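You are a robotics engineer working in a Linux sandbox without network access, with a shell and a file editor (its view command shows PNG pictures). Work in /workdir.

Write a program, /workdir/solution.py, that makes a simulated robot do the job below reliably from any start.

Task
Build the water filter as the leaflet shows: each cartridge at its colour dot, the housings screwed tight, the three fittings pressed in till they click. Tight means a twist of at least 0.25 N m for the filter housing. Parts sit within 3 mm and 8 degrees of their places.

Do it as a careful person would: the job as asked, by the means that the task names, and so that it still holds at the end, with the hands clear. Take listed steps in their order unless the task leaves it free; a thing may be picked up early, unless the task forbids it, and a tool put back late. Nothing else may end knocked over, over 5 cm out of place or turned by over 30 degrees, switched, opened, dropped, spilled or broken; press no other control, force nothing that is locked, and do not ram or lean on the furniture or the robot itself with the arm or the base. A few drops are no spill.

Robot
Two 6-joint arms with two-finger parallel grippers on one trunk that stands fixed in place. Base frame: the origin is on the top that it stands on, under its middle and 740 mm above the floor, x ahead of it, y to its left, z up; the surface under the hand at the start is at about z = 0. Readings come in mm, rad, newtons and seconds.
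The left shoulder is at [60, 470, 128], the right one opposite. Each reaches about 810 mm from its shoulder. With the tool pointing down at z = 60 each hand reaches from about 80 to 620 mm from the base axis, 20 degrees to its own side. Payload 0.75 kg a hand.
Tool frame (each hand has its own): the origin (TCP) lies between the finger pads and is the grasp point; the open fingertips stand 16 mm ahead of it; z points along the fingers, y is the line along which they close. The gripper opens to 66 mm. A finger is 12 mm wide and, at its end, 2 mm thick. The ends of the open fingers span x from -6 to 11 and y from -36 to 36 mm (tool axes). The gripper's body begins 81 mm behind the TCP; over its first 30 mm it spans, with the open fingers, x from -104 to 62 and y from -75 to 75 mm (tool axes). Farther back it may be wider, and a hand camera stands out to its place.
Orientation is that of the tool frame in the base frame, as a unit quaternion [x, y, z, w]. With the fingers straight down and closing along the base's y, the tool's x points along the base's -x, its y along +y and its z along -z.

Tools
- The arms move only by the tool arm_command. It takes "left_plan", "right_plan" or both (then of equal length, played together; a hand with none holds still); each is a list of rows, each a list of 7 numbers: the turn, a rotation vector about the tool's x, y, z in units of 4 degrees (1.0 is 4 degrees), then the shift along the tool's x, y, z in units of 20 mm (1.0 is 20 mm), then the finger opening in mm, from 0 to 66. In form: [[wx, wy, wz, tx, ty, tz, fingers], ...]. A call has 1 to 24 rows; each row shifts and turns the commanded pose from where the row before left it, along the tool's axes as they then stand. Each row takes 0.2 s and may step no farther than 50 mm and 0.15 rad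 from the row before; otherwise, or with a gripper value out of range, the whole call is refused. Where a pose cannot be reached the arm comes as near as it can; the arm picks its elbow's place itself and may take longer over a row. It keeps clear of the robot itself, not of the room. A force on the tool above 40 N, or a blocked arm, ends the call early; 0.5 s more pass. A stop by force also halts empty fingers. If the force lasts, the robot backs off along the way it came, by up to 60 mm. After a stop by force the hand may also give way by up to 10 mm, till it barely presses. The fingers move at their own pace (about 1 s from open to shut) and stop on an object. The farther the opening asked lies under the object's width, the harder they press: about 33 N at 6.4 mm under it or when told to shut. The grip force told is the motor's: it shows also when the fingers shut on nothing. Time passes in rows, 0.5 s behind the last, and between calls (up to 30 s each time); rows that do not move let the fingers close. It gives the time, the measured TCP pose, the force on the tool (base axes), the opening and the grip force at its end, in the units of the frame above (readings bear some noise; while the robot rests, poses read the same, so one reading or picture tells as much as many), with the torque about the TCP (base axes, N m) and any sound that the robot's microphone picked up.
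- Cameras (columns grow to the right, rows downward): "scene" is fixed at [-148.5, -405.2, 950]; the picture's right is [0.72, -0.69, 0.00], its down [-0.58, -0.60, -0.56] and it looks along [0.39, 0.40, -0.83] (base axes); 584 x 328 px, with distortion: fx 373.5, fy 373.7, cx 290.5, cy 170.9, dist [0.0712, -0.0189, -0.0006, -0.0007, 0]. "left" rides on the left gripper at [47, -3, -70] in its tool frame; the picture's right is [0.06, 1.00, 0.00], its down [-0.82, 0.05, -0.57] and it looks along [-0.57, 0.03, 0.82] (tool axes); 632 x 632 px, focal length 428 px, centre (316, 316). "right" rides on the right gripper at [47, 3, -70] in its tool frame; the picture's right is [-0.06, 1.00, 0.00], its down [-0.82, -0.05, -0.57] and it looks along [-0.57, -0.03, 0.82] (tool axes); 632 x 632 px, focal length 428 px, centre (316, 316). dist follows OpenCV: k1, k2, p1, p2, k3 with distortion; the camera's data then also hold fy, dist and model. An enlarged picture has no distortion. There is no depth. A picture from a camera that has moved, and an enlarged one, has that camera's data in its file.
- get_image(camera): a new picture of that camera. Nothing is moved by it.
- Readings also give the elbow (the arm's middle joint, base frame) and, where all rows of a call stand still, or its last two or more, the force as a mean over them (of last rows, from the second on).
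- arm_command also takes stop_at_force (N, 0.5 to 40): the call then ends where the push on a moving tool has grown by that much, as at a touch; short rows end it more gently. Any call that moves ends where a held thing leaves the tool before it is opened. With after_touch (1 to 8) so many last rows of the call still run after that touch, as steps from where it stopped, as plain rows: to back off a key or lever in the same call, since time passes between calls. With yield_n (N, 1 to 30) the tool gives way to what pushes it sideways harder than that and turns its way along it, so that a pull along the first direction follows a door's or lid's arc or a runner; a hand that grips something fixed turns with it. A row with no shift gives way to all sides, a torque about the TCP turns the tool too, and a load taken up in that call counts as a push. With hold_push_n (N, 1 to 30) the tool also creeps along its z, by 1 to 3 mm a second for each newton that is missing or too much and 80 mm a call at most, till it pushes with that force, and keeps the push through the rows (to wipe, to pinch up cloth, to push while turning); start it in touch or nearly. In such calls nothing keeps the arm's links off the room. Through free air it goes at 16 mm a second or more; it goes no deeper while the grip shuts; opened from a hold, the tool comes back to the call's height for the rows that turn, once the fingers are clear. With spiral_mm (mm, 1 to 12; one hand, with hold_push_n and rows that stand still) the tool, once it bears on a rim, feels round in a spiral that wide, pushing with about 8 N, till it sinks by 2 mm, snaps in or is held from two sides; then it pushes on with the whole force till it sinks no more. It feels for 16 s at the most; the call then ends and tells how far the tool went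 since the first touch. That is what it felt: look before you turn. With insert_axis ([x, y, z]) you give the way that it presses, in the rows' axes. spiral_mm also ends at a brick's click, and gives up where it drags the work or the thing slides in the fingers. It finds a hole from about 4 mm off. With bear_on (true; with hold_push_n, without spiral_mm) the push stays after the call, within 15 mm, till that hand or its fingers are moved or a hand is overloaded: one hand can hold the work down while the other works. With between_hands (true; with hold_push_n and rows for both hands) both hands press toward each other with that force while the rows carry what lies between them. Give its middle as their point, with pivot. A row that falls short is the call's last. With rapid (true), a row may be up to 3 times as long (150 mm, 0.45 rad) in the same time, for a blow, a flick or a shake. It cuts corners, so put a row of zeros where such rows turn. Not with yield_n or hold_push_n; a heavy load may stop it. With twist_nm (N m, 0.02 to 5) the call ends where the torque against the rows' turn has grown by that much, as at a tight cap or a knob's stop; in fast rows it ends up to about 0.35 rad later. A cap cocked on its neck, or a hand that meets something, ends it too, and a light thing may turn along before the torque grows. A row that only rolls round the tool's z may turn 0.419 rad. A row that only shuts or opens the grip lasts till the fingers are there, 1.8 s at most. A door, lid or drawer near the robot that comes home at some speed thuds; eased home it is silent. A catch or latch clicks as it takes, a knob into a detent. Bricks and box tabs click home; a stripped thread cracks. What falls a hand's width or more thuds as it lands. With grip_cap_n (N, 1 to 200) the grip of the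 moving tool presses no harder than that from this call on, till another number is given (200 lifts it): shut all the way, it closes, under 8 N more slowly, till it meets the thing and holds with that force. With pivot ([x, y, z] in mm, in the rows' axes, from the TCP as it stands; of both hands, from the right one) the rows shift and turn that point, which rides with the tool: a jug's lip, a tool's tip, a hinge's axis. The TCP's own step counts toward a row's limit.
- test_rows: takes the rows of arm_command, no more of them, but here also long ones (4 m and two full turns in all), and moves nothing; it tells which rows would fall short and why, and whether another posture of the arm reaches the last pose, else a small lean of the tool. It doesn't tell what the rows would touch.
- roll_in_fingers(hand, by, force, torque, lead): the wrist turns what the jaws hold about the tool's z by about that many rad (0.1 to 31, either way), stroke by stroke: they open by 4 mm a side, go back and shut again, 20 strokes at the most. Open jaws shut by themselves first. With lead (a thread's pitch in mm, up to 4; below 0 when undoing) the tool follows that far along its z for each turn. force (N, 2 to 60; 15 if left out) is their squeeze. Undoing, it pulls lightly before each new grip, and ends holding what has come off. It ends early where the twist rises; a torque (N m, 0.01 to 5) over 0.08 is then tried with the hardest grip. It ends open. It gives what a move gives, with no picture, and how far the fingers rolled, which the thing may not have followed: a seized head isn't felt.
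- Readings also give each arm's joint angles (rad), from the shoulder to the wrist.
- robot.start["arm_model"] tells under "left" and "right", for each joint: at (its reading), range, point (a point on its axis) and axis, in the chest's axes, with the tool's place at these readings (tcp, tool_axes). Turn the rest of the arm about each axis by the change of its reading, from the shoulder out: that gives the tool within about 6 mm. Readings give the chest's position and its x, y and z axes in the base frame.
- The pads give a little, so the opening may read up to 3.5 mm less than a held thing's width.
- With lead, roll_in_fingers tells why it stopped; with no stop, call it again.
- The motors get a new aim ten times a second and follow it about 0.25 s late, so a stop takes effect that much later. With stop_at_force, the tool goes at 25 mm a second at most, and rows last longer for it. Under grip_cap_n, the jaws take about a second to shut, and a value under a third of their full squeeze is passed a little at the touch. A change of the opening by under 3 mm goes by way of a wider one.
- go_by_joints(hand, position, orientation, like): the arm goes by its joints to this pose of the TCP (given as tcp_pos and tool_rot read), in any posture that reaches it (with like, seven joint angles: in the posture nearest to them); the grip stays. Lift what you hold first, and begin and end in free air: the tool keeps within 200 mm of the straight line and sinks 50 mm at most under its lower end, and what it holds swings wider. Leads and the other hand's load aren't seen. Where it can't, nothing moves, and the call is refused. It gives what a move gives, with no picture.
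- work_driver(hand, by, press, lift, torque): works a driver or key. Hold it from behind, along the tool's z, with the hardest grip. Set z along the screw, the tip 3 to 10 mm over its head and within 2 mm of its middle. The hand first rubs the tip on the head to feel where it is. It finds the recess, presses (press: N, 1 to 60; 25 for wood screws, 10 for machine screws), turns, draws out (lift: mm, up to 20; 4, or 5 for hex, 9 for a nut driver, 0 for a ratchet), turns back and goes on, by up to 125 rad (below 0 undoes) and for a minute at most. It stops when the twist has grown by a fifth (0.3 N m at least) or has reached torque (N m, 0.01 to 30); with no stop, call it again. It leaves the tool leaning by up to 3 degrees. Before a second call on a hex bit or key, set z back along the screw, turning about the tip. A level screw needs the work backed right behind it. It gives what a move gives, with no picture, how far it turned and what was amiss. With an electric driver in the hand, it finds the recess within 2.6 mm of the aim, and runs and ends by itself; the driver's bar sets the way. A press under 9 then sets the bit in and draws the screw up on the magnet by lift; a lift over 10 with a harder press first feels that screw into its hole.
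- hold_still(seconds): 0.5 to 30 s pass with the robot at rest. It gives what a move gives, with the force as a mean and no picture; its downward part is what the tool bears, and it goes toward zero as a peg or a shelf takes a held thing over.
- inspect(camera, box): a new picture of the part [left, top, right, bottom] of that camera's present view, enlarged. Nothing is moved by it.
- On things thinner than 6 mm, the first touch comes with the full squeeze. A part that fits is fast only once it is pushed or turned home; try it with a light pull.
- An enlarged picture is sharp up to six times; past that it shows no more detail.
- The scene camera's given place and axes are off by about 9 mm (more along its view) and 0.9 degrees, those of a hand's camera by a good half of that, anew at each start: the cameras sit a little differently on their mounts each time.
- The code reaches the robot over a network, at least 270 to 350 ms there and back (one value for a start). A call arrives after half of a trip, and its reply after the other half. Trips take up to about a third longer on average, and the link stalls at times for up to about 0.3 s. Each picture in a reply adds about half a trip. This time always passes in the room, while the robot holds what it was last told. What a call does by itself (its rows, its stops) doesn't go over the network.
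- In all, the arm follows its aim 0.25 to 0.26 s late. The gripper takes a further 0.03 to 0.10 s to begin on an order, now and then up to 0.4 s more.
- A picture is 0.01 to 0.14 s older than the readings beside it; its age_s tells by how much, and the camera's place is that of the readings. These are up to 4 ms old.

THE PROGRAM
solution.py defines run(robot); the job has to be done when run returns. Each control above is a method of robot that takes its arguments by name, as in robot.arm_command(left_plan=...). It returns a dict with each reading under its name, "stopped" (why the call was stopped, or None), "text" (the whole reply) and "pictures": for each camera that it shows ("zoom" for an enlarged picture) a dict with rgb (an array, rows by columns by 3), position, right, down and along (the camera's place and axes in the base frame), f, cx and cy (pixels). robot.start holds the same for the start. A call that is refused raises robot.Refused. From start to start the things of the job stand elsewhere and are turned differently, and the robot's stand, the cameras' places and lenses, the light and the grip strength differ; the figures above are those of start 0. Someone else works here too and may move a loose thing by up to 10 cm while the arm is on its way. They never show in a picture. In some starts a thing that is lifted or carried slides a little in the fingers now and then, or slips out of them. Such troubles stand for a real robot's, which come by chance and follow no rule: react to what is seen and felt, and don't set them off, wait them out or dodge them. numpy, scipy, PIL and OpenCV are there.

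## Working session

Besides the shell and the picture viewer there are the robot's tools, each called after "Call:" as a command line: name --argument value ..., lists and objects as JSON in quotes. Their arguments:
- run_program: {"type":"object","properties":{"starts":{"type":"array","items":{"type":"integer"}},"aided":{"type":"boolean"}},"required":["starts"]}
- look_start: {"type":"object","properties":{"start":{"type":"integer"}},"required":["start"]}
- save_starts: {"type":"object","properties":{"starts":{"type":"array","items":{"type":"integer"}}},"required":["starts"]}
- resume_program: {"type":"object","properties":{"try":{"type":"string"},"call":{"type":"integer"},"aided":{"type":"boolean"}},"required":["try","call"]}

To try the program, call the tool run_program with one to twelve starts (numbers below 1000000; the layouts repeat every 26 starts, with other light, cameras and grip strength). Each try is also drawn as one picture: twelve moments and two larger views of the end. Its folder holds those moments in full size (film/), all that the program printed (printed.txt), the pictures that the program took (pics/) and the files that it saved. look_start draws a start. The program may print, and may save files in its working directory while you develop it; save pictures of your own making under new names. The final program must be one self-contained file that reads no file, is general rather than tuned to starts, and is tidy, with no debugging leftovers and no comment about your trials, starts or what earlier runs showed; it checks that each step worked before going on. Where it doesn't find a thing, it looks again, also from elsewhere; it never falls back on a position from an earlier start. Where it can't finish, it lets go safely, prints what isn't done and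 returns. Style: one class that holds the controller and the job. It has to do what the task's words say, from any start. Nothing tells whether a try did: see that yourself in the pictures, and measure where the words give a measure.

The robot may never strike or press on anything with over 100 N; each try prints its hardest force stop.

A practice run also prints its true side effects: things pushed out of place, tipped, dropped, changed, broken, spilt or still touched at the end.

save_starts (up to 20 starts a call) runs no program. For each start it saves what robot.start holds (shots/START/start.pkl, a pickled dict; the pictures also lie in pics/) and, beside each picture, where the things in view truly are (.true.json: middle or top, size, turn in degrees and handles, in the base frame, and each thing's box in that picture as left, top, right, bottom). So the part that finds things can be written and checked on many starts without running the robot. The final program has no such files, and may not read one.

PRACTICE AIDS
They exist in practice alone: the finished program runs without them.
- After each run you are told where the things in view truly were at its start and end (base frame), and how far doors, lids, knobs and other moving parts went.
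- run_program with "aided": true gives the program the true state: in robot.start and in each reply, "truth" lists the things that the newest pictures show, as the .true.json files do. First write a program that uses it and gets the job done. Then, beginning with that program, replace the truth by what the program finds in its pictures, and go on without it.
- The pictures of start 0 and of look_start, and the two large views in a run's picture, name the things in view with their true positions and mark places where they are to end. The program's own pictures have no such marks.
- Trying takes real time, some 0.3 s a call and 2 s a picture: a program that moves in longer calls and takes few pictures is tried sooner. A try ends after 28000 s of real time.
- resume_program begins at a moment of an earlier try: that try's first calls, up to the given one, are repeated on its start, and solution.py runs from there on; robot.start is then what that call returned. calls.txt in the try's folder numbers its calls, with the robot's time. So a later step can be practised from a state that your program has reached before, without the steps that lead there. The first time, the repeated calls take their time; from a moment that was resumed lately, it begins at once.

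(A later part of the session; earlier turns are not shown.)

View /workdir/tmp/a.png

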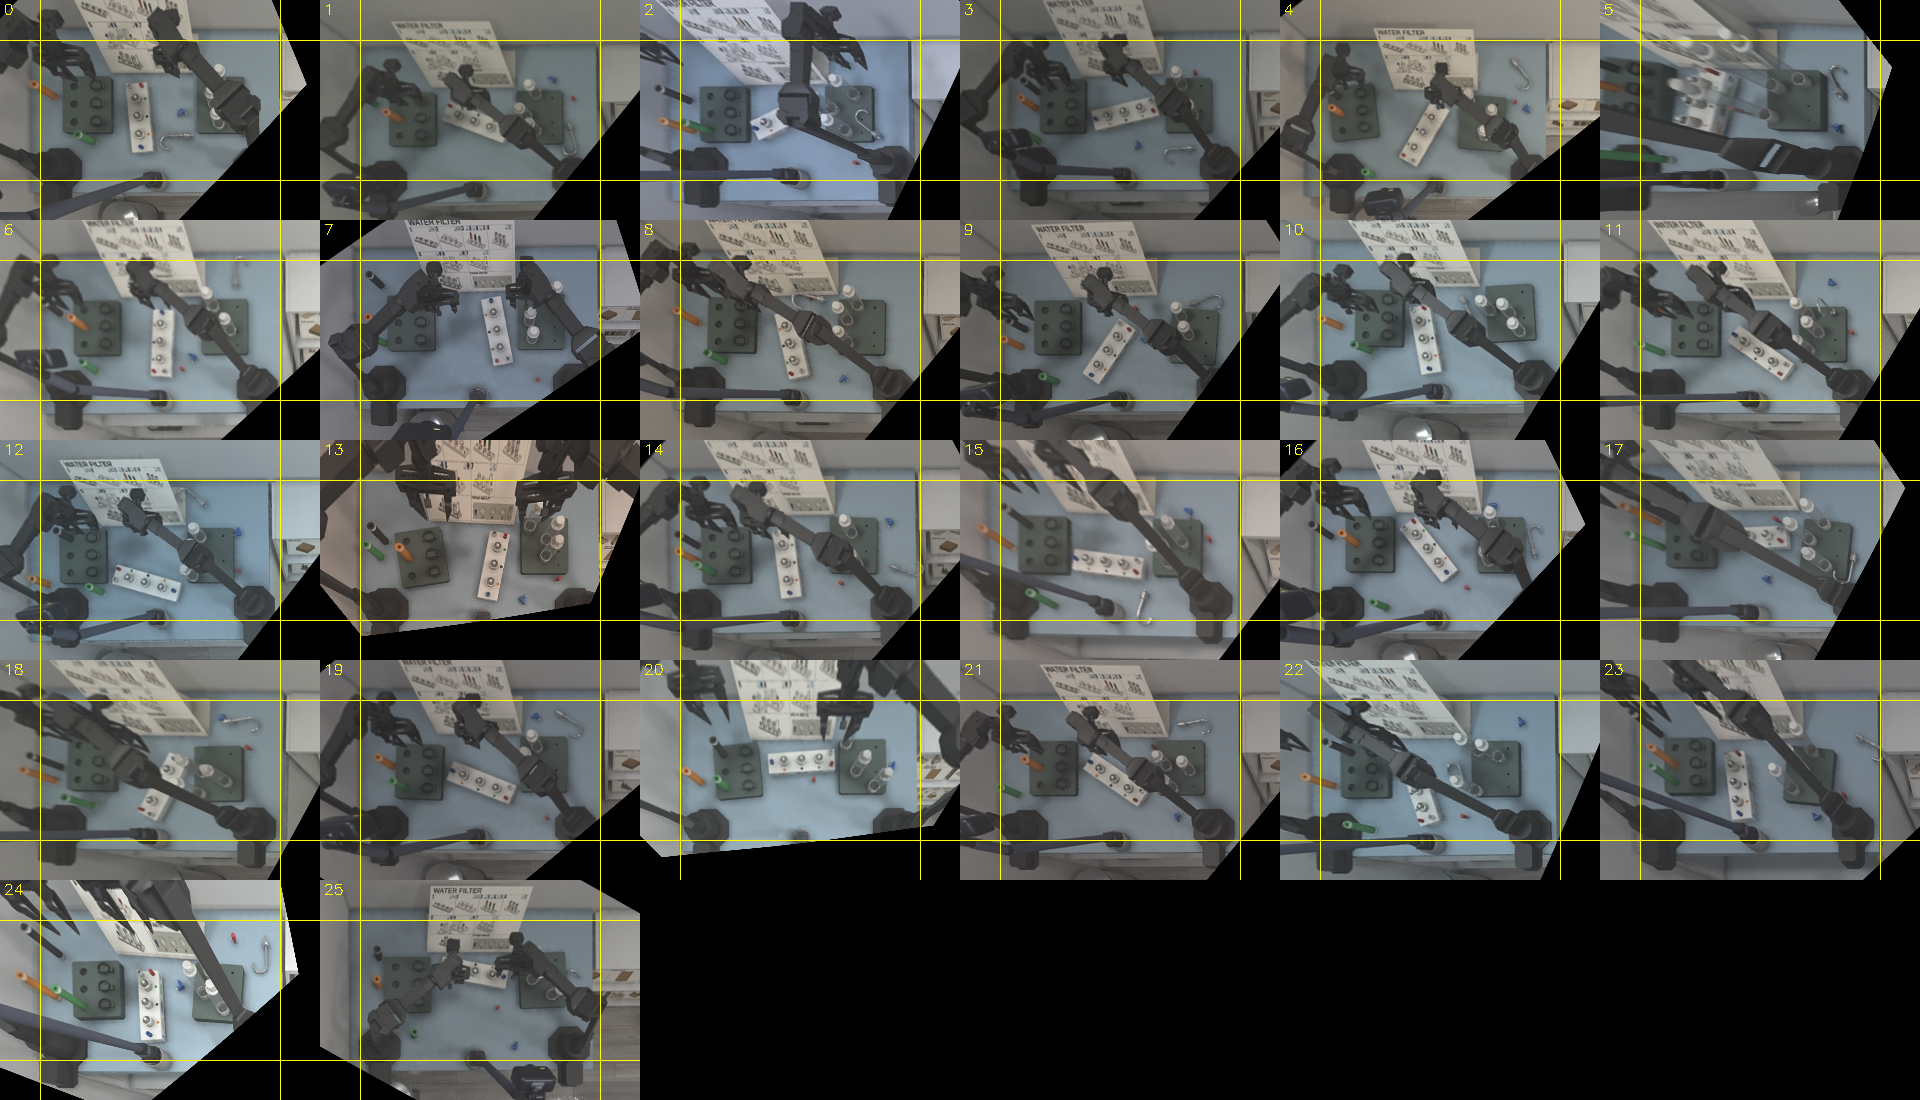

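```bash
cd /workdir/dev; wc -l src/*.py *.py; cat src/a_geo.py
```

```text
   214 src/a_geo.py
   113 src/b_shapes.py
   134 src/c_parts.py
   245 src/d_vision.py
   204 src/e_motion.py
    99 src/f_look.py
    14 build.py
    54 cal1.py
    15 cal2.py
     5 cal3.py
    21 cal4.py
    28 d2.py
    42 d3.py
     8 d4.py
    79 dims.py
    16 e1.py
    39 e2.py
    26 e3.py
    22 e4.py
    14 e5.py
    14 e6.py
    24 f1.py
    41 f2.py
    26 fake.py
    31 fr1.py
    15 fr2.py
     9 fr3.py
    91 geo1.py
    30 geo2.py
    87 k0.py
    29 lib.py
    10 m1.py
    16 off.py
    20 t1.py
     7 t2.py
    12 t3.py
    51 wrap.py
  1905 total
"""Builds the water filter with two arms and their hand cameras.

The arms first calibrate themselves on pictures of the filter's base and survey the table. Each part is then found
by fitting its outline to pictures, picked up, passed from hand to hand where reach or attitude ask for it, put in
its place, screwed or pressed home, and checked. Lengths are in mm, angles in rad, and poses are 4 x 4 matrices.
"""
import functools
import heapq
import itertools
from types import SimpleNamespace as Record

import cv2
import numpy as np
from scipy.spatial import ConvexHull
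from scipy.spatial.transform import Rotation

# ---------------------------------------------------------------------------------------------------------- poses

X, Y, Z = np.eye(3)
ORIGIN = np.zeros(3)
norm = np.linalg.norm


def unit(v):
    return v / np.maximum(norm(v, axis=-1, keepdims=True), 1e-12)


def ramp(x, zero, one):
    return np.clip((x - zero) / (one - zero), 0, 1)


def round_angles(count):
    return np.arange(count) * 2 * np.pi / count


def pose(turn=ORIGIN, shift=ORIGIN):
    """Poses from rotation vectors and shifts."""
    turn, shift = np.broadcast_arrays(np.asarray(turn, float), np.asarray(shift, float))
    angle = norm(turn, axis=-1)[..., None, None]
    K = np.zeros(turn.shape[:-1] + (4, 4))
    K[..., [2, 0, 1], [1, 2, 0]] = unit(turn)
    K = K - K.swapaxes(-1, -2)
    T = np.eye(4) + np.sin(angle) * K + (1 - np.cos(angle)) * (K @ K)
    T[..., :3, 3] = shift
    return T


def spin(axis, angle):
    return pose(np.multiply.outer(angle, axis))


def moved(shift):
    return pose(shift=shift)


def frame(y, z, origin=ORIGIN):
    """Poses from their y and z axes."""
    columns = np.stack(np.broadcast_arrays(np.cross(y, z), y, z, origin), -1)
    return np.concatenate([columns, np.broadcast_to([0, 0, 0, 1.0], columns.shape[:-2] + (1, 4))], -2)


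def inverse(T):
    return np.linalg.inv(T)


def apply(T, points):
    return np.asarray(points) @ T[..., :3, :3].swapaxes(-1, -2) + T[..., None, :3, 3]


def place(T, point):
    return T[..., :3, :3] @ np.asarray(point, float) + T[..., :3, 3]


def twist(T):
    """Rotation vectors and shifts of poses, six numbers each."""
    return np.concatenate([Rotation.from_matrix(T[..., :3, :3]).as_rotvec(), T[..., :3, 3]], -1)


def untwist(v):
    return pose(v[..., :3], v[..., 3:])


def adjoint(T):
    """Carries a small twist from the frame T into its parent."""
    R = T[:3, :3]
    return np.block([[R, np.zeros((3, 3))], [np.cross(T[:3, 3], R.T).T, R]])


def levelled(T):
    """The pose set flat on the table."""
    return pose(np.arctan2(T[1, 0], T[0, 0]) * Z, T[:3, 3] * (1, 1, 0))


def paced(rows):
    """The shares of a way that are done after each row, with a soft start and end; at full pace it takes rows."""
    count = int(rows + min(2 * np.sqrt(rows), 2)) + 1
    speed = np.minimum(np.minimum(np.arange(count), np.arange(count)[::-1]) + 1, 3)
    return np.cumsum(speed) / speed.sum()


def angle_between(a, b):
    return np.arccos(np.clip((unit(a) * unit(b)).sum(-1), -1, 1))


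# ----------------------------------------------------------------------------------------------------------- arms

SIDE = {"left": -1.0, "right": 1.0}
MOUNT = {"left": pose((-0.4905, -0.4616, 1.4583), (47.0, -2.75, -70.5)),
         "right": pose((-0.4691, -0.4984, 1.5747), (47.0, 2.75, -70.5))}
LINKS = np.array([(0, 0, 0), (0, 0, 0), (59.55, 0, 300), (0, 0, 200), (0, 0, 100), (0, 0, 70), (0, 0, 129.8)])
MASSES = (0.8, 0.79, 0.32, 0.41, 0.115, 0.75)
MASS_CENTRES = ((0, 0, 0), (20, 0, 206), (0, 0, 106), (0, 0, 51), (0, 0, 47), (-10, 0, 40))
# The joints keep to a box that leaves out the stretched elbow and the straight wrist.
JOINT_LOW = np.array([-2.2, -1.45, 0.40, -2.9, 0.3, -2.95])
JOINT_HIGH = np.array([2.2, 1.17, 2.85, 2.9, 2.12, 2.95])
SAG = np.array([0, 2.4, 2.4, 12, 12, 0]) * 1e-3             # rad per N m of the arm's own weight
PLAY = np.array([5, 13, 10, 3, 4, 6]) * 1e-3                # rad by which friction holds a joint behind its aim
STIFFNESS = np.array([150.0, 250, 225, 60, 106, 40])        # N m per rad
# How far the frames of the six joints, the tool and the camera may lie from the drawing: turns, then shifts.
BUILD_SPREAD = np.array([[0.007, 0.007, 0.016, 5, 5, 4], [0.0015, 0.015, 0.0015, 0.5, 0.5, 0.5],
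                         [0.0015, 0.015, 0.0015, 0.5, 0.5, 0.5], [0.0015, 0.0015, 0.05, 0.5, 0.5, 0.5],
                         [0.0015, 0.05, 0.0015, 0.5, 0.5, 0.5], [0.0015, 0.0015, 0.05, 0.5, 0.5, 0.5],
                         [0.003, 0.003, 0.001, 0.5, 0.5, 0.2], [0.012, 0.012, 0.012, 5, 5, 9]])


def make_build(hand, errors=0 * BUILD_SPREAD):
    """The geometry of one arm with the given errors in its frames."""
    side = SIDE[hand]
    shoulder = np.array([60, -470 * side, 128])
    axes = np.array([side * Z, Y, Y, side * Z, Y, side * Z])
    links = moved(LINKS)
    links[0] = moved(shoulder)
    return Record(side=side, shoulder=shoulder, axes=axes, links=links @ untwist(errors[:7]), errors=errors,
                  offsets=(errors[:6, :3] * axes).sum(1), mount=MOUNT[hand] @ untwist(errors[7]))


def chain(build, q):
    """The frames of the six links and of the tool."""
    frames = [np.eye(4)]
    for j in range(6):
        frames.append(frames[-1] @ build.links[j] @ spin(build.axes[j], q[..., j]))
    return frames[1:] + [frames[-1] @ build.links[6]]


def tool_pose(build, q):
    return chain(build, q)[-1]


def joints_for(build, T, rounds=3):
    """The joint readings that bring the tool to T. Out of reach, the elbow comes out stretched."""
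    upper, bend, fore = norm(LINKS[2]), np.arctan2(LINKS[2, 0], LINKS[2, 2]), LINKS[3:5, 2].sum()
    aim, side = T, build.side
    for remaining in range(rounds, 0, -1):
        x, y, z = np.moveaxis(place(aim, -LINKS[5:].sum(0)) - build.shoulder, -1, 0)
        elbow = np.arccos(np.clip((x * x + y * y + z * z - upper ** 2 - fore ** 2) / (2 * upper * fore), -1, 1))
        lift = np.arctan2(np.hypot(x, y), z) - np.arctan2(fore * np.sin(elbow), upper + fore * np.cos(elbow))
        swing = np.arctan2(y, x)
        M = spin(Y, -lift - elbow) @ spin(Z, -swing) @ aim
        q = np.stack([side * swing, lift - bend, elbow + bend, side * np.arctan2(M[..., 1, 2], M[..., 0, 2]),
                      np.arccos(np.clip(M[..., 2, 2], -1, 1)), side * np.arctan2(M[..., 2, 1], -M[..., 2, 0])], -1)
        q = q - build.offsets
        if remaining > 1:
            aim = np.where(elbow[..., None, None] > 0, T @ inverse(tool_pose(build, q)) @ aim, aim)
    return q


def joint_room(q):
    """How far the joints lie inside their box; below zero they lie outside."""
    return np.minimum(q - JOINT_LOW, JOINT_HIGH - q).min(-1)


def joint_torques(build, frames, point, force, upto=6):
    """Torques (N m) that a force at a point puts on the first joints."""
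    return np.stack([(np.cross(point - F[..., :3, 3], force) * (F[..., :3, :3] @ axis)).sum(-1) * (j < upto) / 1000
                     for j, (F, axis) in enumerate(zip(frames, build.axes))], -1)


def sag(build, q):
    """How far the joints sink from their aims under the arm's weight."""
    frames = chain(build, q)
    return SAG * sum(joint_torques(build, frames, place(frames[k], MASS_CENTRES[k]), -9.81 * MASSES[k] * Z, k + 1)
                     for k in range(1, 6))


def calibrate(sightings, base):
    """Both arms' builds and the base's pose that best explain sightings of the base and of the fingers.

    A sighting has the hand, its joint readings (None for the fingers), the thing's pose in the camera's frame and
    the weights of a twist in the thing's frame. Also gives each sighting's miss in standard deviations.
    """
    spread = np.r_[BUILD_SPREAD.ravel(), BUILD_SPREAD.ravel(), 1e-5, 1e-5, 1, 300, 300, 1e-3]
    state, misses = np.zeros(len(spread)), np.zeros(len(sightings))
    for round_ in range(7):
        values = (state * spread).reshape(-1, 6)
        builds = {hand: make_build(hand, values[8 * k:8 * k + 8]) for k, hand in enumerate(SIDE)}
        placed = base @ untwist(values[-1])
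        normal, pull = np.eye(len(state)), -state
        for i, sighting in enumerate(sightings):
            build, first = builds[sighting.hand], 8 * list(SIDE).index(sighting.hand)
            J, frames, thing = np.zeros((6, len(values), 6)), {7: build.mount}, np.eye(4)
            if sighting.q is not None:
                frames = dict(enumerate(np.array([np.eye(4)] + chain(build, sighting.q)) @ [*build.links, build.mount]))
                J[:, -1], thing = -np.eye(6), placed
            for k, F in frames.items():
                J[:, first + k] = adjoint(inverse(thing) @ F)
            J = sighting.weights @ J.reshape(6, -1) * spread
            miss = sighting.weights @ twist(inverse(thing) @ frames[7] @ sighting.pose)
            misses[i] = norm(miss)
            trust = 1 / (1 + misses[i] ** 2 / 25) if round_ > 1 else 1
            normal, pull = normal + trust * J.T @ J, pull - trust * J.T @ miss
        state = state + np.linalg.solve(normal, pull)
    return builds, placed, misses
```

```bash
cd /workdir/dev; cat src/b_shapes.py src/c_parts.py
```

```text
# --------------------------------------------------------------------------------------------------------- shapes
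# A shape is made of rods (two ends, two radii, bore) and convex blocks (planes). It carries points on its edges
# (place, direction), on the axes of its rods (place, axis, radius, slope) and on its skin (place, normal, tint).

TINTS = ("any", "white", "grey", "black", "board", "orange", "green", "blue", "red")


def make_shape(rods=(), blocks=(), edges=(), cores=(), skin=()):
    skin = np.reshape(skin, (-1, 7))
    low, high = skin[:, :3].min(0), skin[:, :3].max(0)
    return Record(rods=list(rods), blocks=list(blocks), edges=np.reshape(edges, (-1, 6)),
                  cores=np.reshape(cores, (-1, 8)), skin=skin, low=low, high=high, middle=(low + high) / 2)


def join(*shapes):
    return make_shape(**{name: [row for shape in shapes for row in getattr(shape, name)]
                         for name in ("rods", "blocks", "edges", "cores", "skin")})


def lathe(profile, tint="any", bore=0.0, at=np.eye(4), rims=None):
    """A turned piece. Its profile and its visible rims (all, if not given) are lists of (height, radius)."""
    axis, tint = at[:3, 2], TINTS.index(tint)
    rods, edges, cores, skin = [], [], [], []

    def spokes(radius, pitch):
        return (at @ spin(Z, round_angles(4 * int(np.clip(1.6 * radius / pitch, 2, 12)))))[:, :3, 0]

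    for z, r in profile if rims is None else rims:
        edges += [(*(place(at, z * Z) + r * s), *np.cross(axis, s)) for s in spokes(r, 2.5)]
    closed = [(profile[0][0], bore), *profile, (profile[-1][0], bore)]
    for (z0, r0), (z1, r1) in zip(closed, closed[1:]):
        length = np.hypot(z1 - z0, r1 - r0)
        for z, r in np.linspace((z0, r0), (z1, r1), int(length / 7) + 3)[:-1]:
            skin += [(*(place(at, z * Z) + r * s), *unit((z1 - z0) * s + (r0 - r1) * axis), tint) for s in spokes(r, 6)]
        if z1 > z0:
            rods.append((place(at, z0 * Z), place(at, z1 * Z), r0, r1, bore))
            marks = np.linspace((z0, r0), (z1, r1), 2 * int(length / 2.8) + 1)[1::2]
            cores += [(*place(at, z * Z), *axis, r, (r1 - r0) / (z1 - z0)) for z, r in marks]
    return make_shape(rods, (), edges, cores, skin)


def block(corners, tint="any", lines=(), pitch=20.0):
    """The convex body over some corners. Its visible edges are given as polylines."""
    hull = ConvexHull(corners)
    edges, skin = [], {}
    for line in lines:
        for a, b in itertools.pairwise(np.array(line, float)):
            edges += [(*p, *unit(b - a)) for p in np.linspace(a, b, int(2 * norm(b - a) / pitch) + 6)[1:-1]]
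    for triangle, plane in zip(hull.points[hull.simplices], hull.equations):
        a, b, c = triangle[np.argsort(norm(np.roll(triangle, 1, 0) - np.roll(triangle, 2, 0), axis=1))]
        for s in np.linspace(0, 1, int(norm(b - a) / pitch) + 2):
            for p in np.linspace(a + s * (b - a), a + s * (c - a), int(s * norm(c - b) / pitch) + 2):
                skin[tuple(np.round(p * 4 / pitch))] = (*p, *plane[:3], TINTS.index(tint))
    return make_shape((), [np.unique(hull.equations.round(4), axis=0)], edges, (), list(skin.values()))


def box(xs, ys, zs):
    return list(itertools.product(xs, ys, zs))


def rectangle(x, y, z):
    return [(x, y, z), (-x, y, z), (-x, -y, z), (x, -y, z), (x, y, z)]


def distance_to(shape, points):
    """The distance of points, given in the shape's frame, from the shape; below zero inside it."""
    nearest = np.full(points.shape[:-1], np.inf)
    for a, b, r0, r1, bore in shape.rods:
        length, offset = norm(b - a), points - a
        along = offset @ (b - a) / length
        radial = np.sqrt(np.maximum(np.einsum("...i,...i", offset, offset) - along ** 2, 0))
        side = radial - r0 - (r1 - r0) * np.clip(along / length, 0, 1)
        side = np.maximum(side, bore - radial) if bore else side
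        end = np.maximum(-along, along - length)
        nearest = np.minimum(nearest, np.where((side > 0) & (end > 0), np.hypot(side, end), np.maximum(side, end)))
    for planes in shape.blocks:
        nearest = np.minimum(nearest, (points @ planes[:, :3].T + planes[:, 3]).max(-1))
    return nearest


def clearance(points, bodies, far=30.0):
    """The distance of points from the nearest of the bodies, which are (shape, pose) pairs; at most far."""
    flat = points.reshape(-1, 3)
    nearest = np.full(len(flat), far)
    if not len(flat):
        return nearest.reshape(points.shape[:-1])
    bounds = np.array(box(*np.stack([flat.min(0), flat.max(0)], 1)))
    for shape, T in bodies:
        back, low, high = inverse(T), shape.low - far, shape.high + far
        local = apply(back, bounds)
        if (local.max(0) > low).all() and (local.min(0) < high).all():
            local = apply(back, flat)
            close = np.flatnonzero(((local > low) & (local < high)).all(1))
            if len(close):
                nearest[close] = np.minimum(nearest[close], distance_to(shape, local[close]))
    return nearest.reshape(points.shape[:-1])


def outline(shape, eye):
    """Places and directions of the edge and silhouette points that show from an eye in the shape's frame."""
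    centre, axis, radius, slope = np.split(shape.cores, [3, 6, 7], axis=1)
    along = ((eye - centre) * axis).sum(1, keepdims=True)
    across = eye - centre - along * axis
    cosine = (radius + slope * along) / np.maximum(norm(across, axis=1, keepdims=True), 1e-6)
    rows = [shape.edges]
    for sign in (-1, 1):
        spoke = cosine * unit(across) + sign * np.sqrt(np.maximum(1 - cosine ** 2, 0)) * np.cross(axis, unit(across))
        rows.append(np.c_[centre + radius * spoke, unit(axis + slope * spoke)][abs(cosine[:, 0]) < 0.9])
    rows = np.concatenate(rows)
    rays = rows[:, None, :3] + unit(eye - rows[:, None, :3]) * np.geomspace(0.8, 130, 16)[:, None]
    return np.hsplit(rows[distance_to(shape, rays).min(1) > -0.06], 2)


# ---------------------------------------------------------------------------------------------- the hand, the room

WIDE_OPEN = 66.0
FINGER_CORNERS = np.array(box((-1.6, 8.3), (0, 2), (16,)) + box((-15.5, 16), (3.5, 19), (-20,))
                          + box((-22, 24), (5, 27), (-35,)) + box((-27, 28), (6.5, 29), (-50,)), float)
FINGER_EDGES = np.array([[(15.3, 17.8, -20), (8.3, 2, 16)], [(8.3, 0, 16), (-1.55, 0, 16)],
                         [(-1.55, 0, 16), (-24, 6.2, -45)]])
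PALM = join(block(box((-24, 24), (-75, 75), (-99, -73))), block(box((-112, 20), (-22, 22), (-135, -92))),
            block(box((15, 62), (-12, 12), (-98, -68))))
FIXTURES = [(lathe([(0, 45), (70, 45), (80, 32), (500, 32)]), np.eye(4))] + [
    (lathe([(0, 108), (20, 108), (22, 75), (80, 72), (170, 62)]), moved((60, y, 0))) for y in (-470, 470)]
ROOM_LOW, ROOM_HIGH = np.array([-120, -800, 0]), np.array([745, 690, 750])
UNSURVEYED = [(block(box((-200, 800), (-800, 800), (0, 180)), pitch=500), np.eye(4)),
              (block(box((470, 800), (-320, 320), (0, 280)), pitch=500), np.eye(4))]


@functools.cache
def hand_shape(gap):
    fingers = [block((corners + gap / 2 * Y) * (1, sign, 1), pitch=pitch) for sign in (-1, 1) for corners, pitch in
               ((FINGER_CORNERS[:8], 8), (np.r_[FINGER_CORNERS[4:], box((-20, 20), (6, 28), (-73,))], 24))]
    return join(PALM, *fingers)


def hand_margin(points):
    """The room that points of the hand need round them: the least at the fingertips, whose place is known best."""
    return 0.5 + 6 * ramp(points[:, 2], 10, -90)


def free_room(points, bodies, far):
    return np.minimum(clearance(points, bodies, far), np.minimum(points - ROOM_LOW, ROOM_HIGH - points).min(-1))


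def finger_outline(gap):
    lines = [(line + gap / 2 * Y) * (1, sign, 1) for line in FINGER_EDGES for sign in (-1, 1)]
    return make_shape(edges=[(*p, *unit(b - a)) for a, b in lines for p in np.linspace(a, b, 20)[1:-1]], skin=[0] * 7)


def limbs(frames):
    """Upper arm, forearm and wrist as (start, end, radius)."""
    shoulder, elbow, wrist, flange = (frames[k][..., None, :3, 3] for k in (1, 2, 4, 5))
    return [(shoulder, elbow, 40), (elbow, wrist, 32), (wrist, flange, 38)]


def limb_distance(points, start, end, radius):
    share = np.clip(((points - start) * (end - start)).sum(-1) / ((end - start) ** 2).sum(-1), 0, 1)
    return norm(points - start - share[..., None] * (end - start), axis=-1) - radius


# ----------------------------------------------------------------------------------------------------- the things
# A part's z runs along its axis from the end that goes into the base. Branch and hook point along -y, as on the
# leaflet, where they point to the side of the base that has the colour dots.

DECK, NECK_TOP, SPIGOT_TOP, PORT_TOP, BOARD_TOP, BAR_TOP = 28.0, 44.0, 52.0, 42.0, 20.0, 28.0
NECKS = [np.array([x, 0, DECK]) for x in (-85.0, 0.0, 85.0)]
DOT = np.array([0, -38.0, 0])
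PORTS = {"elbow": np.array([-145, 0, DECK]), "stopper": np.array([145, -28, DECK]), "spout": np.array([145, 28, DECK])}
COLOURS = ("orange", "black", "green")


def base_shape():
    pieces = [block(box((-165, 165), (-50, 50), (0, 25)) + box((-164, 164), (-49, 49), (26.4,)), "white",
                    [rectangle(164, 49, 26.4)])]
    for neck in NECKS:
        pieces += [lathe([(0, 21.9), (15.4, 21.9)], bore=18.2, at=moved(neck), rims=[(0, 22), (15.4, 21.9), (15.9, 18.2)]),
                   lathe([(0, 6.5), (22, 6.5), (24, 4.5)], at=moved(neck), rims=[(22, 6.5), (24, 4.5)]),
                   lathe([(-1, 6.85), (0.15, 6.85)], at=moved(neck + DOT), rims=[(0.15, 6.85)])]
    for port, r, mouth, tint in zip(PORTS.values(), (9.85, 8.85, 10.85), (6.5, 5.5, 7.5), ("blue", "red", "any")):
        pieces.append(lathe([(0, r), (13.9, r)], tint, mouth, moved(port), [(0, r), (13.9, r), (13.9, mouth)]))
    return join(*pieces)


def leaflet_shape():
    front = [(-210, 37, 265), (-210, -96, 1), (210, -96, 1), (210, 37, 265)]
    back = [(-210, 37, 265), (-210, 95, 0), (210, 95, 0), (210, 37, 265)]
    return join(block(np.r_[front, front + 2 * Y], "white", [front + front[:1]], 30), block(np.r_[back, back + 2 * Y], pitch=99))


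def cartridge_shape(tint):
    return join(lathe([(8.3, 16.9), (92, 16.9)], tint, 7), *(
        lathe([(0.5, 16.9), (8.3, 16.9)], bore=8.9, at=end, rims=[(0.5, 16.9), (1.8, 6.9)])
        for end in (np.eye(4), pose(np.pi * X, 100 * Z))), lathe([(99, 14), (99.55, 14)], tint, 11, rims=[]))


def housing_shape():
    clear_body = lathe([(16, 26), (98, 26)], bore=22.6, rims=[])
    return join(lathe([(0, 27), (15.8, 27)], bore=22.6, rims=[(0, 27), (15.8, 27), (15.8, 22.6)]),
                make_shape(skin=clear_body.skin),
                lathe([(98.2, 27), (102, 27), (104, 25)], "white", rims=[(98.2, 27), (102, 27)]),
                lathe([(104, 17), (118.4, 17), (120, 15.5)], "white"))


def stem_shape(radius, tint):
    return lathe([(0, radius - 1), (1.5, radius), (14, radius)], tint, rims=[(0, radius - 1)])


def elbow_shape():
    branch = pose(np.pi / 2 * X, 32 * Z)
    return join(stem_shape(5, "blue"), lathe([(14, 9), (39, 9), (42, 6)], "blue"),
                lathe([(7, 6.9), (26, 6.9)], "blue", at=branch, rims=[(26, 6.9)]))


def spout_shape():
    bend = [np.array([0, 32 * np.cos(a) - 32, 129 + 32 * np.sin(a)]) for a in np.linspace(0, np.pi, 9)]
    course = [44 * Z, *bend, bend[-1] - 13.7 * Z]
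    return join(stem_shape(6, "any"), lathe([(14, 13), (40, 13), (44, 9)], "grey"),
                *(lathe([(0, 4.85), (norm(b - a), 4.85)], "grey", at=frame(X, unit(b - a), a),
                        rims=[(norm(b - a), 4.85)] * (b is course[-1])) for a, b in itertools.pairwise(course)))


def make_kind(name, shape, attitudes, levels=(0, BOARD_TOP), is_round=False, solid=None):
    """A kind of thing, with the poses in which it can rest over the origin, the likeliest first."""
    rests = []
    for attitude, level in itertools.product(attitudes, levels):
        middle, lowest = place(attitude, shape.middle), apply(attitude, shape.skin[:, :3])[:, 2].min()
        rests.append(moved((-middle[0], -middle[1], level - lowest)) @ attitude)
    return Record(name=name, shape=shape, solid=solid or shape, rests=rests, is_round=is_round,
                  points=shape.skin[::2 * (len(shape.skin) // 300) + 1, :3])


UPRIGHT, LYING = np.eye(4), spin(Y, np.pi / 2)
BASE = make_kind("base", base_shape(), [UPRIGHT], [0])
BOARD = make_kind("board", block(box((-134, 134), (-114, 114), (0, 19.5)), "board", [rectangle(134, 114, 19.5)]), [UPRIGHT], [0])
LEAFLET = make_kind("leaflet", leaflet_shape(), [UPRIGHT], [0])
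SEAL = make_kind("seal", lathe([(0.4, 27.5), (4.6, 27.5)], "black", 23, rims=list(itertools.product((0.4, 4.6), (23, 27.5)))),
                 [UPRIGHT], (BAR_TOP, BOARD_TOP, 0), True)
CARTRIDGES = {tint: make_kind(tint + " cartridge", cartridge_shape(tint), [UPRIGHT, LYING], (2, BOARD_TOP), True)
              for tint in COLOURS}
HOUSING = make_kind("housing", housing_shape(), [UPRIGHT, LYING], (BOARD_TOP, 0), True,
                    lathe([(0, 27), (104, 27), (104, 17), (120, 17)]))
ELBOW = make_kind("elbow", elbow_shape(), [LYING, inverse(LYING), UPRIGHT])
STOPPER = make_kind("stopper", join(stem_shape(4, "red"), lathe([(14, 9), (30, 9), (32, 7)], "red")), [UPRIGHT, LYING], is_round=True)
SPOUT = make_kind("spout", spout_shape(), [spin(Y, 1.635), spin(Y, -1.635), UPRIGHT])
```

```bash
cd /workdir/dev; cat src/d_vision.py
```

```text
# --------------------------------------------------------------------------------------------------------- vision

RANDOM = np.random.default_rng(0)
CELL = 3.0
FINGER_PATCHES = (np.s_[540:600, 5:25], np.s_[540:600, -20:-2], np.s_[330:350, 10:50], np.s_[330:350, -50:-10])


def project(view, points):
    """Pixels of points that are given in the camera's frame."""
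    return view.focal * points[..., :2] / np.maximum(points[..., 2:], 5) + view.centre


def pixel(image, spots):
    """The values of an image nearest to some spots; spots outside take the border's."""
    limit = np.array(image.shape[1::-1]) - 1
    columns, rows = np.moveaxis(np.clip(spots + 0.5, 0, limit).astype(int), -1, 0)
    return image[rows, columns]


def make_view(picture, tool, mount, gap):
    """A hand camera's picture, white-balanced on the grey fingers, with a mask of what these leave free."""
    image = cv2.GaussianBlur(np.asarray(picture["rgb"], np.float32), (0, 0), 0.7)
    grey = np.median(np.concatenate([image[patch].reshape(-1, 3) for patch in FINGER_PATCHES]), 0) + 1
    view = Record(image=image * np.clip(grey.mean() / grey, 0.8, 1.25), camera=tool @ mount, fields={}, hidden_by=[],
                  focal=picture["f"], centre=np.array([picture["cx"], picture["cy"]]) - 0.5)
    free = np.pad(np.ones(np.subtract(image.shape[:2], 2), np.uint8), 1)
    for sign in (-1, 1) if gap is not None else ():
        corners = (FINGER_CORNERS + gap / 2 * Y) * (1, sign, 1)
        cv2.fillConvexPoly(free, cv2.convexHull(project(view, apply(inverse(mount), corners)).astype(np.int32)), 0)
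    view.free = cv2.erode(free, np.ones((11, 11))) > 0
    view.grain = np.median(norm(image[::3, 2::3] - image[::3, :-2:3], axis=-1)) / 2 + 0.3
    return view


def edge_field(image, blur, valid):
    """For each pixel the doubled direction across the nearby edge, as a complex number of size 0 to 1."""
    gx, gy = (cv2.Sobel(image, cv2.CV_32F, *order, scale=1 / 8) for order in ((1, 0), (0, 1)))
    xx, yy, xy = (cv2.GaussianBlur(cv2.transform(a * b, np.ones((1, 3))) * valid, (0, 0), blur)
                  for a, b in ((gx, gx), (gy, gy), (gx, gy)))
    floor = 2 * float(np.median(np.r_[(xx + yy)[valid][::7], 0])) + 1 / blur
    return (xx - yy + 2j * xy) / (xx + yy + floor) * valid


def tint_match(colours, tint):
    """How well colours agree with a tint, from 0 to 1."""
    r, g, b = np.moveaxis(np.log(np.maximum(colours, 0) + 8), -1, 0)
    level = colours.mean(-1)
    if tint in ("white", "grey", "black"):
        plain = ramp(np.maximum(np.maximum(b - r, g - r), 0.5 * (r - b)), 0.17, 0.07)
        return plain * {"white": ramp(level, 90, 140), "grey": 1, "black": ramp(level, 135, 100)}[tint]
    if tint == "board":
        return ramp(g - r, 0.02, 0.07) * ramp(g - b, -0.03, 0.02) * ramp(level, 170, 140)
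    if tint == "orange":
        return ramp(r - b, 0.3, 0.55) * ramp(g - b, 0.12, 0.25)
    if tint == "green":
        return ramp(g - r, 0.2, 0.35) * ramp(g - b, 0.12, 0.25)
    if tint == "blue":
        return ramp(b - r, 0.35, 0.55) * ramp(b - g, 0.15, 0.28)
    return ramp(r - g, 0.3, 0.55) * ramp(g - b, 0.28, 0.15)


def in_sight(view, points):
    """Which points of the room are in the picture and hidden neither by the fingers nor by known things."""
    seen = pixel(view.free, project(view, apply(inverse(view.camera), points)))
    if view.hidden_by and seen.any():
        rays = np.linspace(points[seen], view.camera[:3, 3], 40)[1:-4]
        seen[seen] = clearance(rays, view.hidden_by, 1.0).min(0) > 0
    return seen


def seen_outline(view, shape, T):
    """The outline of a shape at T as the view has it, in the room's frame."""
    points, directions = outline(shape, place(inverse(T), view.camera[:3, 3]))
    points, directions = apply(T, points), directions @ T[:3, :3].T
    seen = in_sight(view, points)
    return points[seen], directions[seen]


def seen_colours(view, shape, T):
    """The colours that a view has on the skin of a shape at T, and the tints that belong there."""
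    skin = shape.skin[shape.skin[:, 6] > 0]
    rays = unit(place(inverse(T), view.camera[:3, 3]) - skin[:, :3])
    facing = (rays * skin[:, 3:6]).sum(1) > 0.35
    skin, rays = skin[facing], rays[facing]
    skin = skin[distance_to(shape, skin[:, None, :3] + rays[:, None] * np.geomspace(1, 130, 12)[:, None]).min(1) > 0]
    points = apply(T, skin[:, :3])
    seen = in_sight(view, points)
    return pixel(view.image, project(view, apply(inverse(view.camera), points[seen]))), skin[seen, 6].astype(int)


def colour_score(views, shape, T):
    colours, tints = (np.concatenate(parts) for parts in zip(*(seen_colours(view, shape, T) for view in views)))
    shares = [tint_match(colours[tints == k], TINTS[k]).mean() for k in set(tints) if (tints == k).sum() > 4]
    return sum(shares) / max(len(shares), 1)


def search_pose(views, shape, T, about, spread):
    """The pose near T at which the outline follows the pictures' edges best; it varies in the frame about."""
    back, marks = inverse(about), []
    for view in views:
        points, directions = seen_outline(view, shape, T)
        some = RANDOM.permutation(len(points))[:110]
        marks.append(apply(back, np.r_[points[some], points[some] + directions[some]]))
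    best = np.zeros((1, 6))
    for share, count in ((1, 1500), (0.4, 500), (0.16, 400), (0.06, 300), (0.025, 200)):
        tries = np.r_[best, best[RANDOM.integers(len(best), size=count)] + share * RANDOM.normal(size=(count, 6))]
        poses, total = about @ untwist(tries * spread), 0
        for view, mark in zip(views, marks):
            if len(mark):
                spots, ahead = np.split(project(view, apply(inverse(view.camera) @ poses, mark)), 2, axis=1)
                blur = (1.2, 3.0, 7.0)[np.searchsorted((4, 18), np.median(abs(spots[-30:] - spots[0])))]
                if blur not in view.fields:
                    view.fields[blur] = edge_field(view.image, blur, view.free)
                course = unit(ahead - spots) @ (1, -1j)
                total = total - (pixel(view.fields[blur], spots) * course ** 2).real.sum(1)
        score = 2 * total / max(sum(map(len, marks)), 1) - 0.002 * (tries ** 2).sum(1)
        best = tries[np.argsort(-score)[:count // 100]]
    return about @ untwist(best[0] * spread) @ back @ T


def match_edges(view, shape, T, reach):
    """Looks across the outline for the picture's edges, within about reach pixels.

    Gives the outline's points, the gradients of their misses (pixels per mm), the misses, and how clearly each
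    was found (0 to 1).
    """
    points, directions = seen_outline(view, shape, T)
    if not len(points):
        return points, points, np.zeros(0), np.zeros(0)
    local = apply(inverse(view.camera), points)
    spots = project(view, local)
    course = unit(project(view, local + 0.1 * directions @ view.camera[:3, :3]) - spots)
    normal = course[:, ::-1] * (1, -1)
    steps = np.arange(-2 * reach - 1.5, 2 * reach + 1.6, 0.5)
    grid = spots[:, None] + normal[:, None] * steps[:, None]
    strips = [cv2.remap(view.image, (grid + side * course[:, None]).astype(np.float32), None, cv2.INTER_CUBIC)
              for side in (-1.5, 0, 1.5)]
    profile = sum(strips) / 3
    slope = norm(profile[:, 2:] - profile[:, :-2], axis=-1)
    before, peak, after = slope[:, :-2], slope[:, 1:-1], slope[:, 2:]
    askew = norm(strips[2] - strips[0], axis=-1)[:, 2:-2] / 3
    real = (peak >= before) & (peak > after) & (peak > 2.2 * view.grain) & (askew < 0.6 * peak)
    merit = real * pixel(view.free, grid[:, 2:-2]) * peak ** 0.7 * np.exp(-0.5 * (steps[2:-2] / reach) ** 2)
    at = np.arange(len(points)), merit.argmax(1)
    misses = steps[2:-2][at[1]] + 0.25 * (before - after)[at] / np.minimum((before - 2 * peak + after)[at], -1e-6)
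    gradients = np.c_[normal, -(normal * local[:, :2]).sum(1) / local[:, 2]] * view.focal / local[:, 2:]
    found = (merit[at] > 0) * ramp(peak[at] / view.grain, 2, 5) * ramp(askew[at] / (peak[at] + 1e-6), 0.45, 0.2)
    return points, gradients @ view.camera[:3, :3].T, misses * (found > 0), found


def fit_pose(views, shape, guess, about, spread, search=True):
    """Fits a shape to pictures. It may lie off the guess by spread (three turns, three shifts) in the frame about.

    Gives the pose, the share of the outline that lies on edges, the number of outline points in sight, the
    information that the pictures hold on a twist in the room's frame, and what doubt is left in the frame about.
    """
    spread, back = np.asarray(spread, float), inverse(about)
    T = search_pose(views, shape, guess, about, spread) if search else guess
    for reach in (3.0, 2.0, 1.5, 1.2, 1.0):
        points, gradients, misses, found = map(np.concatenate, zip(*(match_edges(v, shape, T, reach) for v in views)))
        J = np.c_[np.cross(points, gradients), gradients]
        scaled, offset, step = J @ adjoint(about) * spread, twist(back @ T @ inverse(guess) @ about) / spread, 0 * spread
        for _ in range(4):
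            weights = found / (1 + ((misses - scaled @ step) / (0.4 * reach)) ** 2)
            normal = (scaled.T * weights) @ scaled + np.eye(6)
            step = np.linalg.solve(normal, (scaled.T * weights) @ misses - offset)
        T = about @ untwist(step * spread) @ back @ T
    good = found * ramp(abs(misses - scaled @ step), 1.1, 0.5)
    return Record(pose=T, quality=good.sum() / max(len(good), 20), count=len(good), information=(J.T * weights) @ J,
                  doubt=np.sqrt(np.diag(inverse(normal))) * spread)


def make_sighting(hand, q, view, fit, floor):
    """A fit as calibrate takes it; floor is the least doubt in its turn and in its shift."""
    A = adjoint(fit.pose)
    doubt = inverse(A.T @ fit.information @ A + np.diag([10] * 3 + [1e-4] * 3)) / 2 + np.diag(np.repeat(floor, 3)) ** 2
    return Record(hand=hand, q=q, pose=inverse(view.camera) @ fit.pose, weights=np.linalg.cholesky(inverse(doubt)).T)


def level_maps(views, level, corner, size, tints):
    """What the views show on a level plane, cell by cell: whether it is seen, its edges and its tints."""
    maps = {name: np.zeros(size[::-1], np.float32) for name in ("seen", "cos", "sin", *tints)}
    for view in views:
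        eye = view.camera[:3, 3]
        height = max(eye[2] - level, 1)
        first, last = (np.clip((eye[:2] + side * (1.1 * height + 100) - corner) / CELL, 0, size).astype(int) for side in (-1, 1))
        if min(last - first) < 4:
            continue
        x, y = corner + CELL * first
        rays = inverse(view.camera)[:3] @ [[CELL / 2, 0, x], [0, CELL / 2, y], [0, 0, level], [0, 0, 1]]
        warp = np.r_[view.focal * rays[:2] + np.outer(view.centre, rays[2]), rays[2:]]
        smooth = cv2.GaussianBlur(view.image, (0, 0), min(0.17 * CELL * view.focal / height, 4))
        flat, free = (cv2.warpPerspective(image, warp, (2 * (last - first)).tolist(), flags=cv2.INTER_LINEAR | cv2.WARP_INVERSE_MAP,
                                          borderMode=cv2.BORDER_REPLICATE) for image in (smooth, view.free.astype(np.uint8)))
        rows, columns = np.ogrid[:flat.shape[0], :flat.shape[1]]
        free = (free > 0) & (rays[2, 0] * columns + rays[2, 1] * rows + rays[2, 2] > 20)
        field = edge_field(flat, 1.3, free)[::2, ::2]
        layers = dict(seen=1, cos=field.real, sin=field.imag, **{tint: tint_match(flat[::2, ::2], tint) for tint in tints})
        for name, layer in layers.items():
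            maps[name][first[1]:last[1], first[0]:last[0]] += layer * free[::2, ::2]
    return {name: layer / np.maximum(maps["seen"], 1) for name, layer in maps.items()}


def stencil(shape, rest):
    """A resting shape from above: some outline points with their directions, and some skin points with tints."""
    eye = place(inverse(rest), 600 * Z)
    points, directions = outline(shape, eye)
    edges = np.c_[apply(rest, points), directions @ rest[:3, :3].T]
    skin = shape.skin[(shape.skin[:, 6] > 0) & (shape.skin[:, 3:6] @ rest[2, :3] > 0.4)]
    skin = skin[distance_to(shape, skin[:, None, :3] + np.outer(np.geomspace(1, 130, 12), rest[2, :3])).min(1) > 0]
    edges = edges[abs(edges[:, 5]) < 0.95]
    return RANDOM.permutation(edges)[:80], RANDOM.permutation(np.c_[apply(rest, skin[:, :3]), skin[:, 6]])[:30]


def likely_poses(views, kind, rest, low, high, count):
    """The places between the corners low and high where a thing at rest matches the views best: (score, pose)."""
    edges, paint = stencil(kind.shape, rest)
    radius = norm(np.r_[edges[:, :2], paint[:, :2]], axis=1).max()
    border, (width, depth) = int(radius / CELL) + 2, ((high - low) / CELL).astype(int)
    heights = np.r_[edges[:, 2], paint[:, 2]]
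    layers = np.round((heights - np.median(heights)) / max(9, np.ptp(heights) / 7))
    maps = {layer: level_maps(views, heights[layers == layer].mean(), low - border * CELL,
                              (width + 2 * border, depth + 2 * border),
                              {TINTS[int(k)] for k in paint[layers[len(edges):] == layer, 3]}) for layer in set(layers)}
    turns = 1 if kind.is_round and rest[2, 2] > 0.9 else int(np.clip(radius, 20, 90))
    best, best_yaw = np.full((depth, width), -1, np.float32), np.zeros((depth, width))
    for yaw in round_angles(turns):
        cells = np.round(apply(spin(Z, yaw), np.r_[edges[:, :3], paint[:, :3]])[:, :2] / CELL).astype(int) + border
        course = 2 * (np.arctan2(edges[:, 4], edges[:, 3]) + yaw)
        edge, tint, seen = np.zeros((3, depth, width), np.float32)
        for i, ((x, y), layer) in enumerate(zip(cells, layers)):
            terms = ([("cos", -np.cos(course[i]), edge), ("sin", -np.sin(course[i]), edge)] if i < len(edges) else
                     [(TINTS[int(paint[i - len(edges), 3])], 1, tint), ("seen", 1, seen)])
            for name, weight, total in terms:
                cv2.scaleAdd(maps[layer][name][y:y + depth, x:x + width], float(weight), total, total)
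        share = np.maximum(seen / len(paint), 0.7)
        score = (edge / len(edges) / share + 0.1) * (tint / len(paint) / share + 0.15)
        best_yaw[score > best] = yaw
        best = np.maximum(best, score)
    rows, columns = np.nonzero((best == cv2.dilate(best, np.ones((9, 9)))) & (best > 0.1))
    found = [(best[y, x], pose(best_yaw[y, x] * Z, (*(low + CELL * np.array([x, y])), 0)) @ rest)
             for y, x in sorted(zip(rows, columns), key=lambda cell: -best[cell])[:count]]
    return found
```

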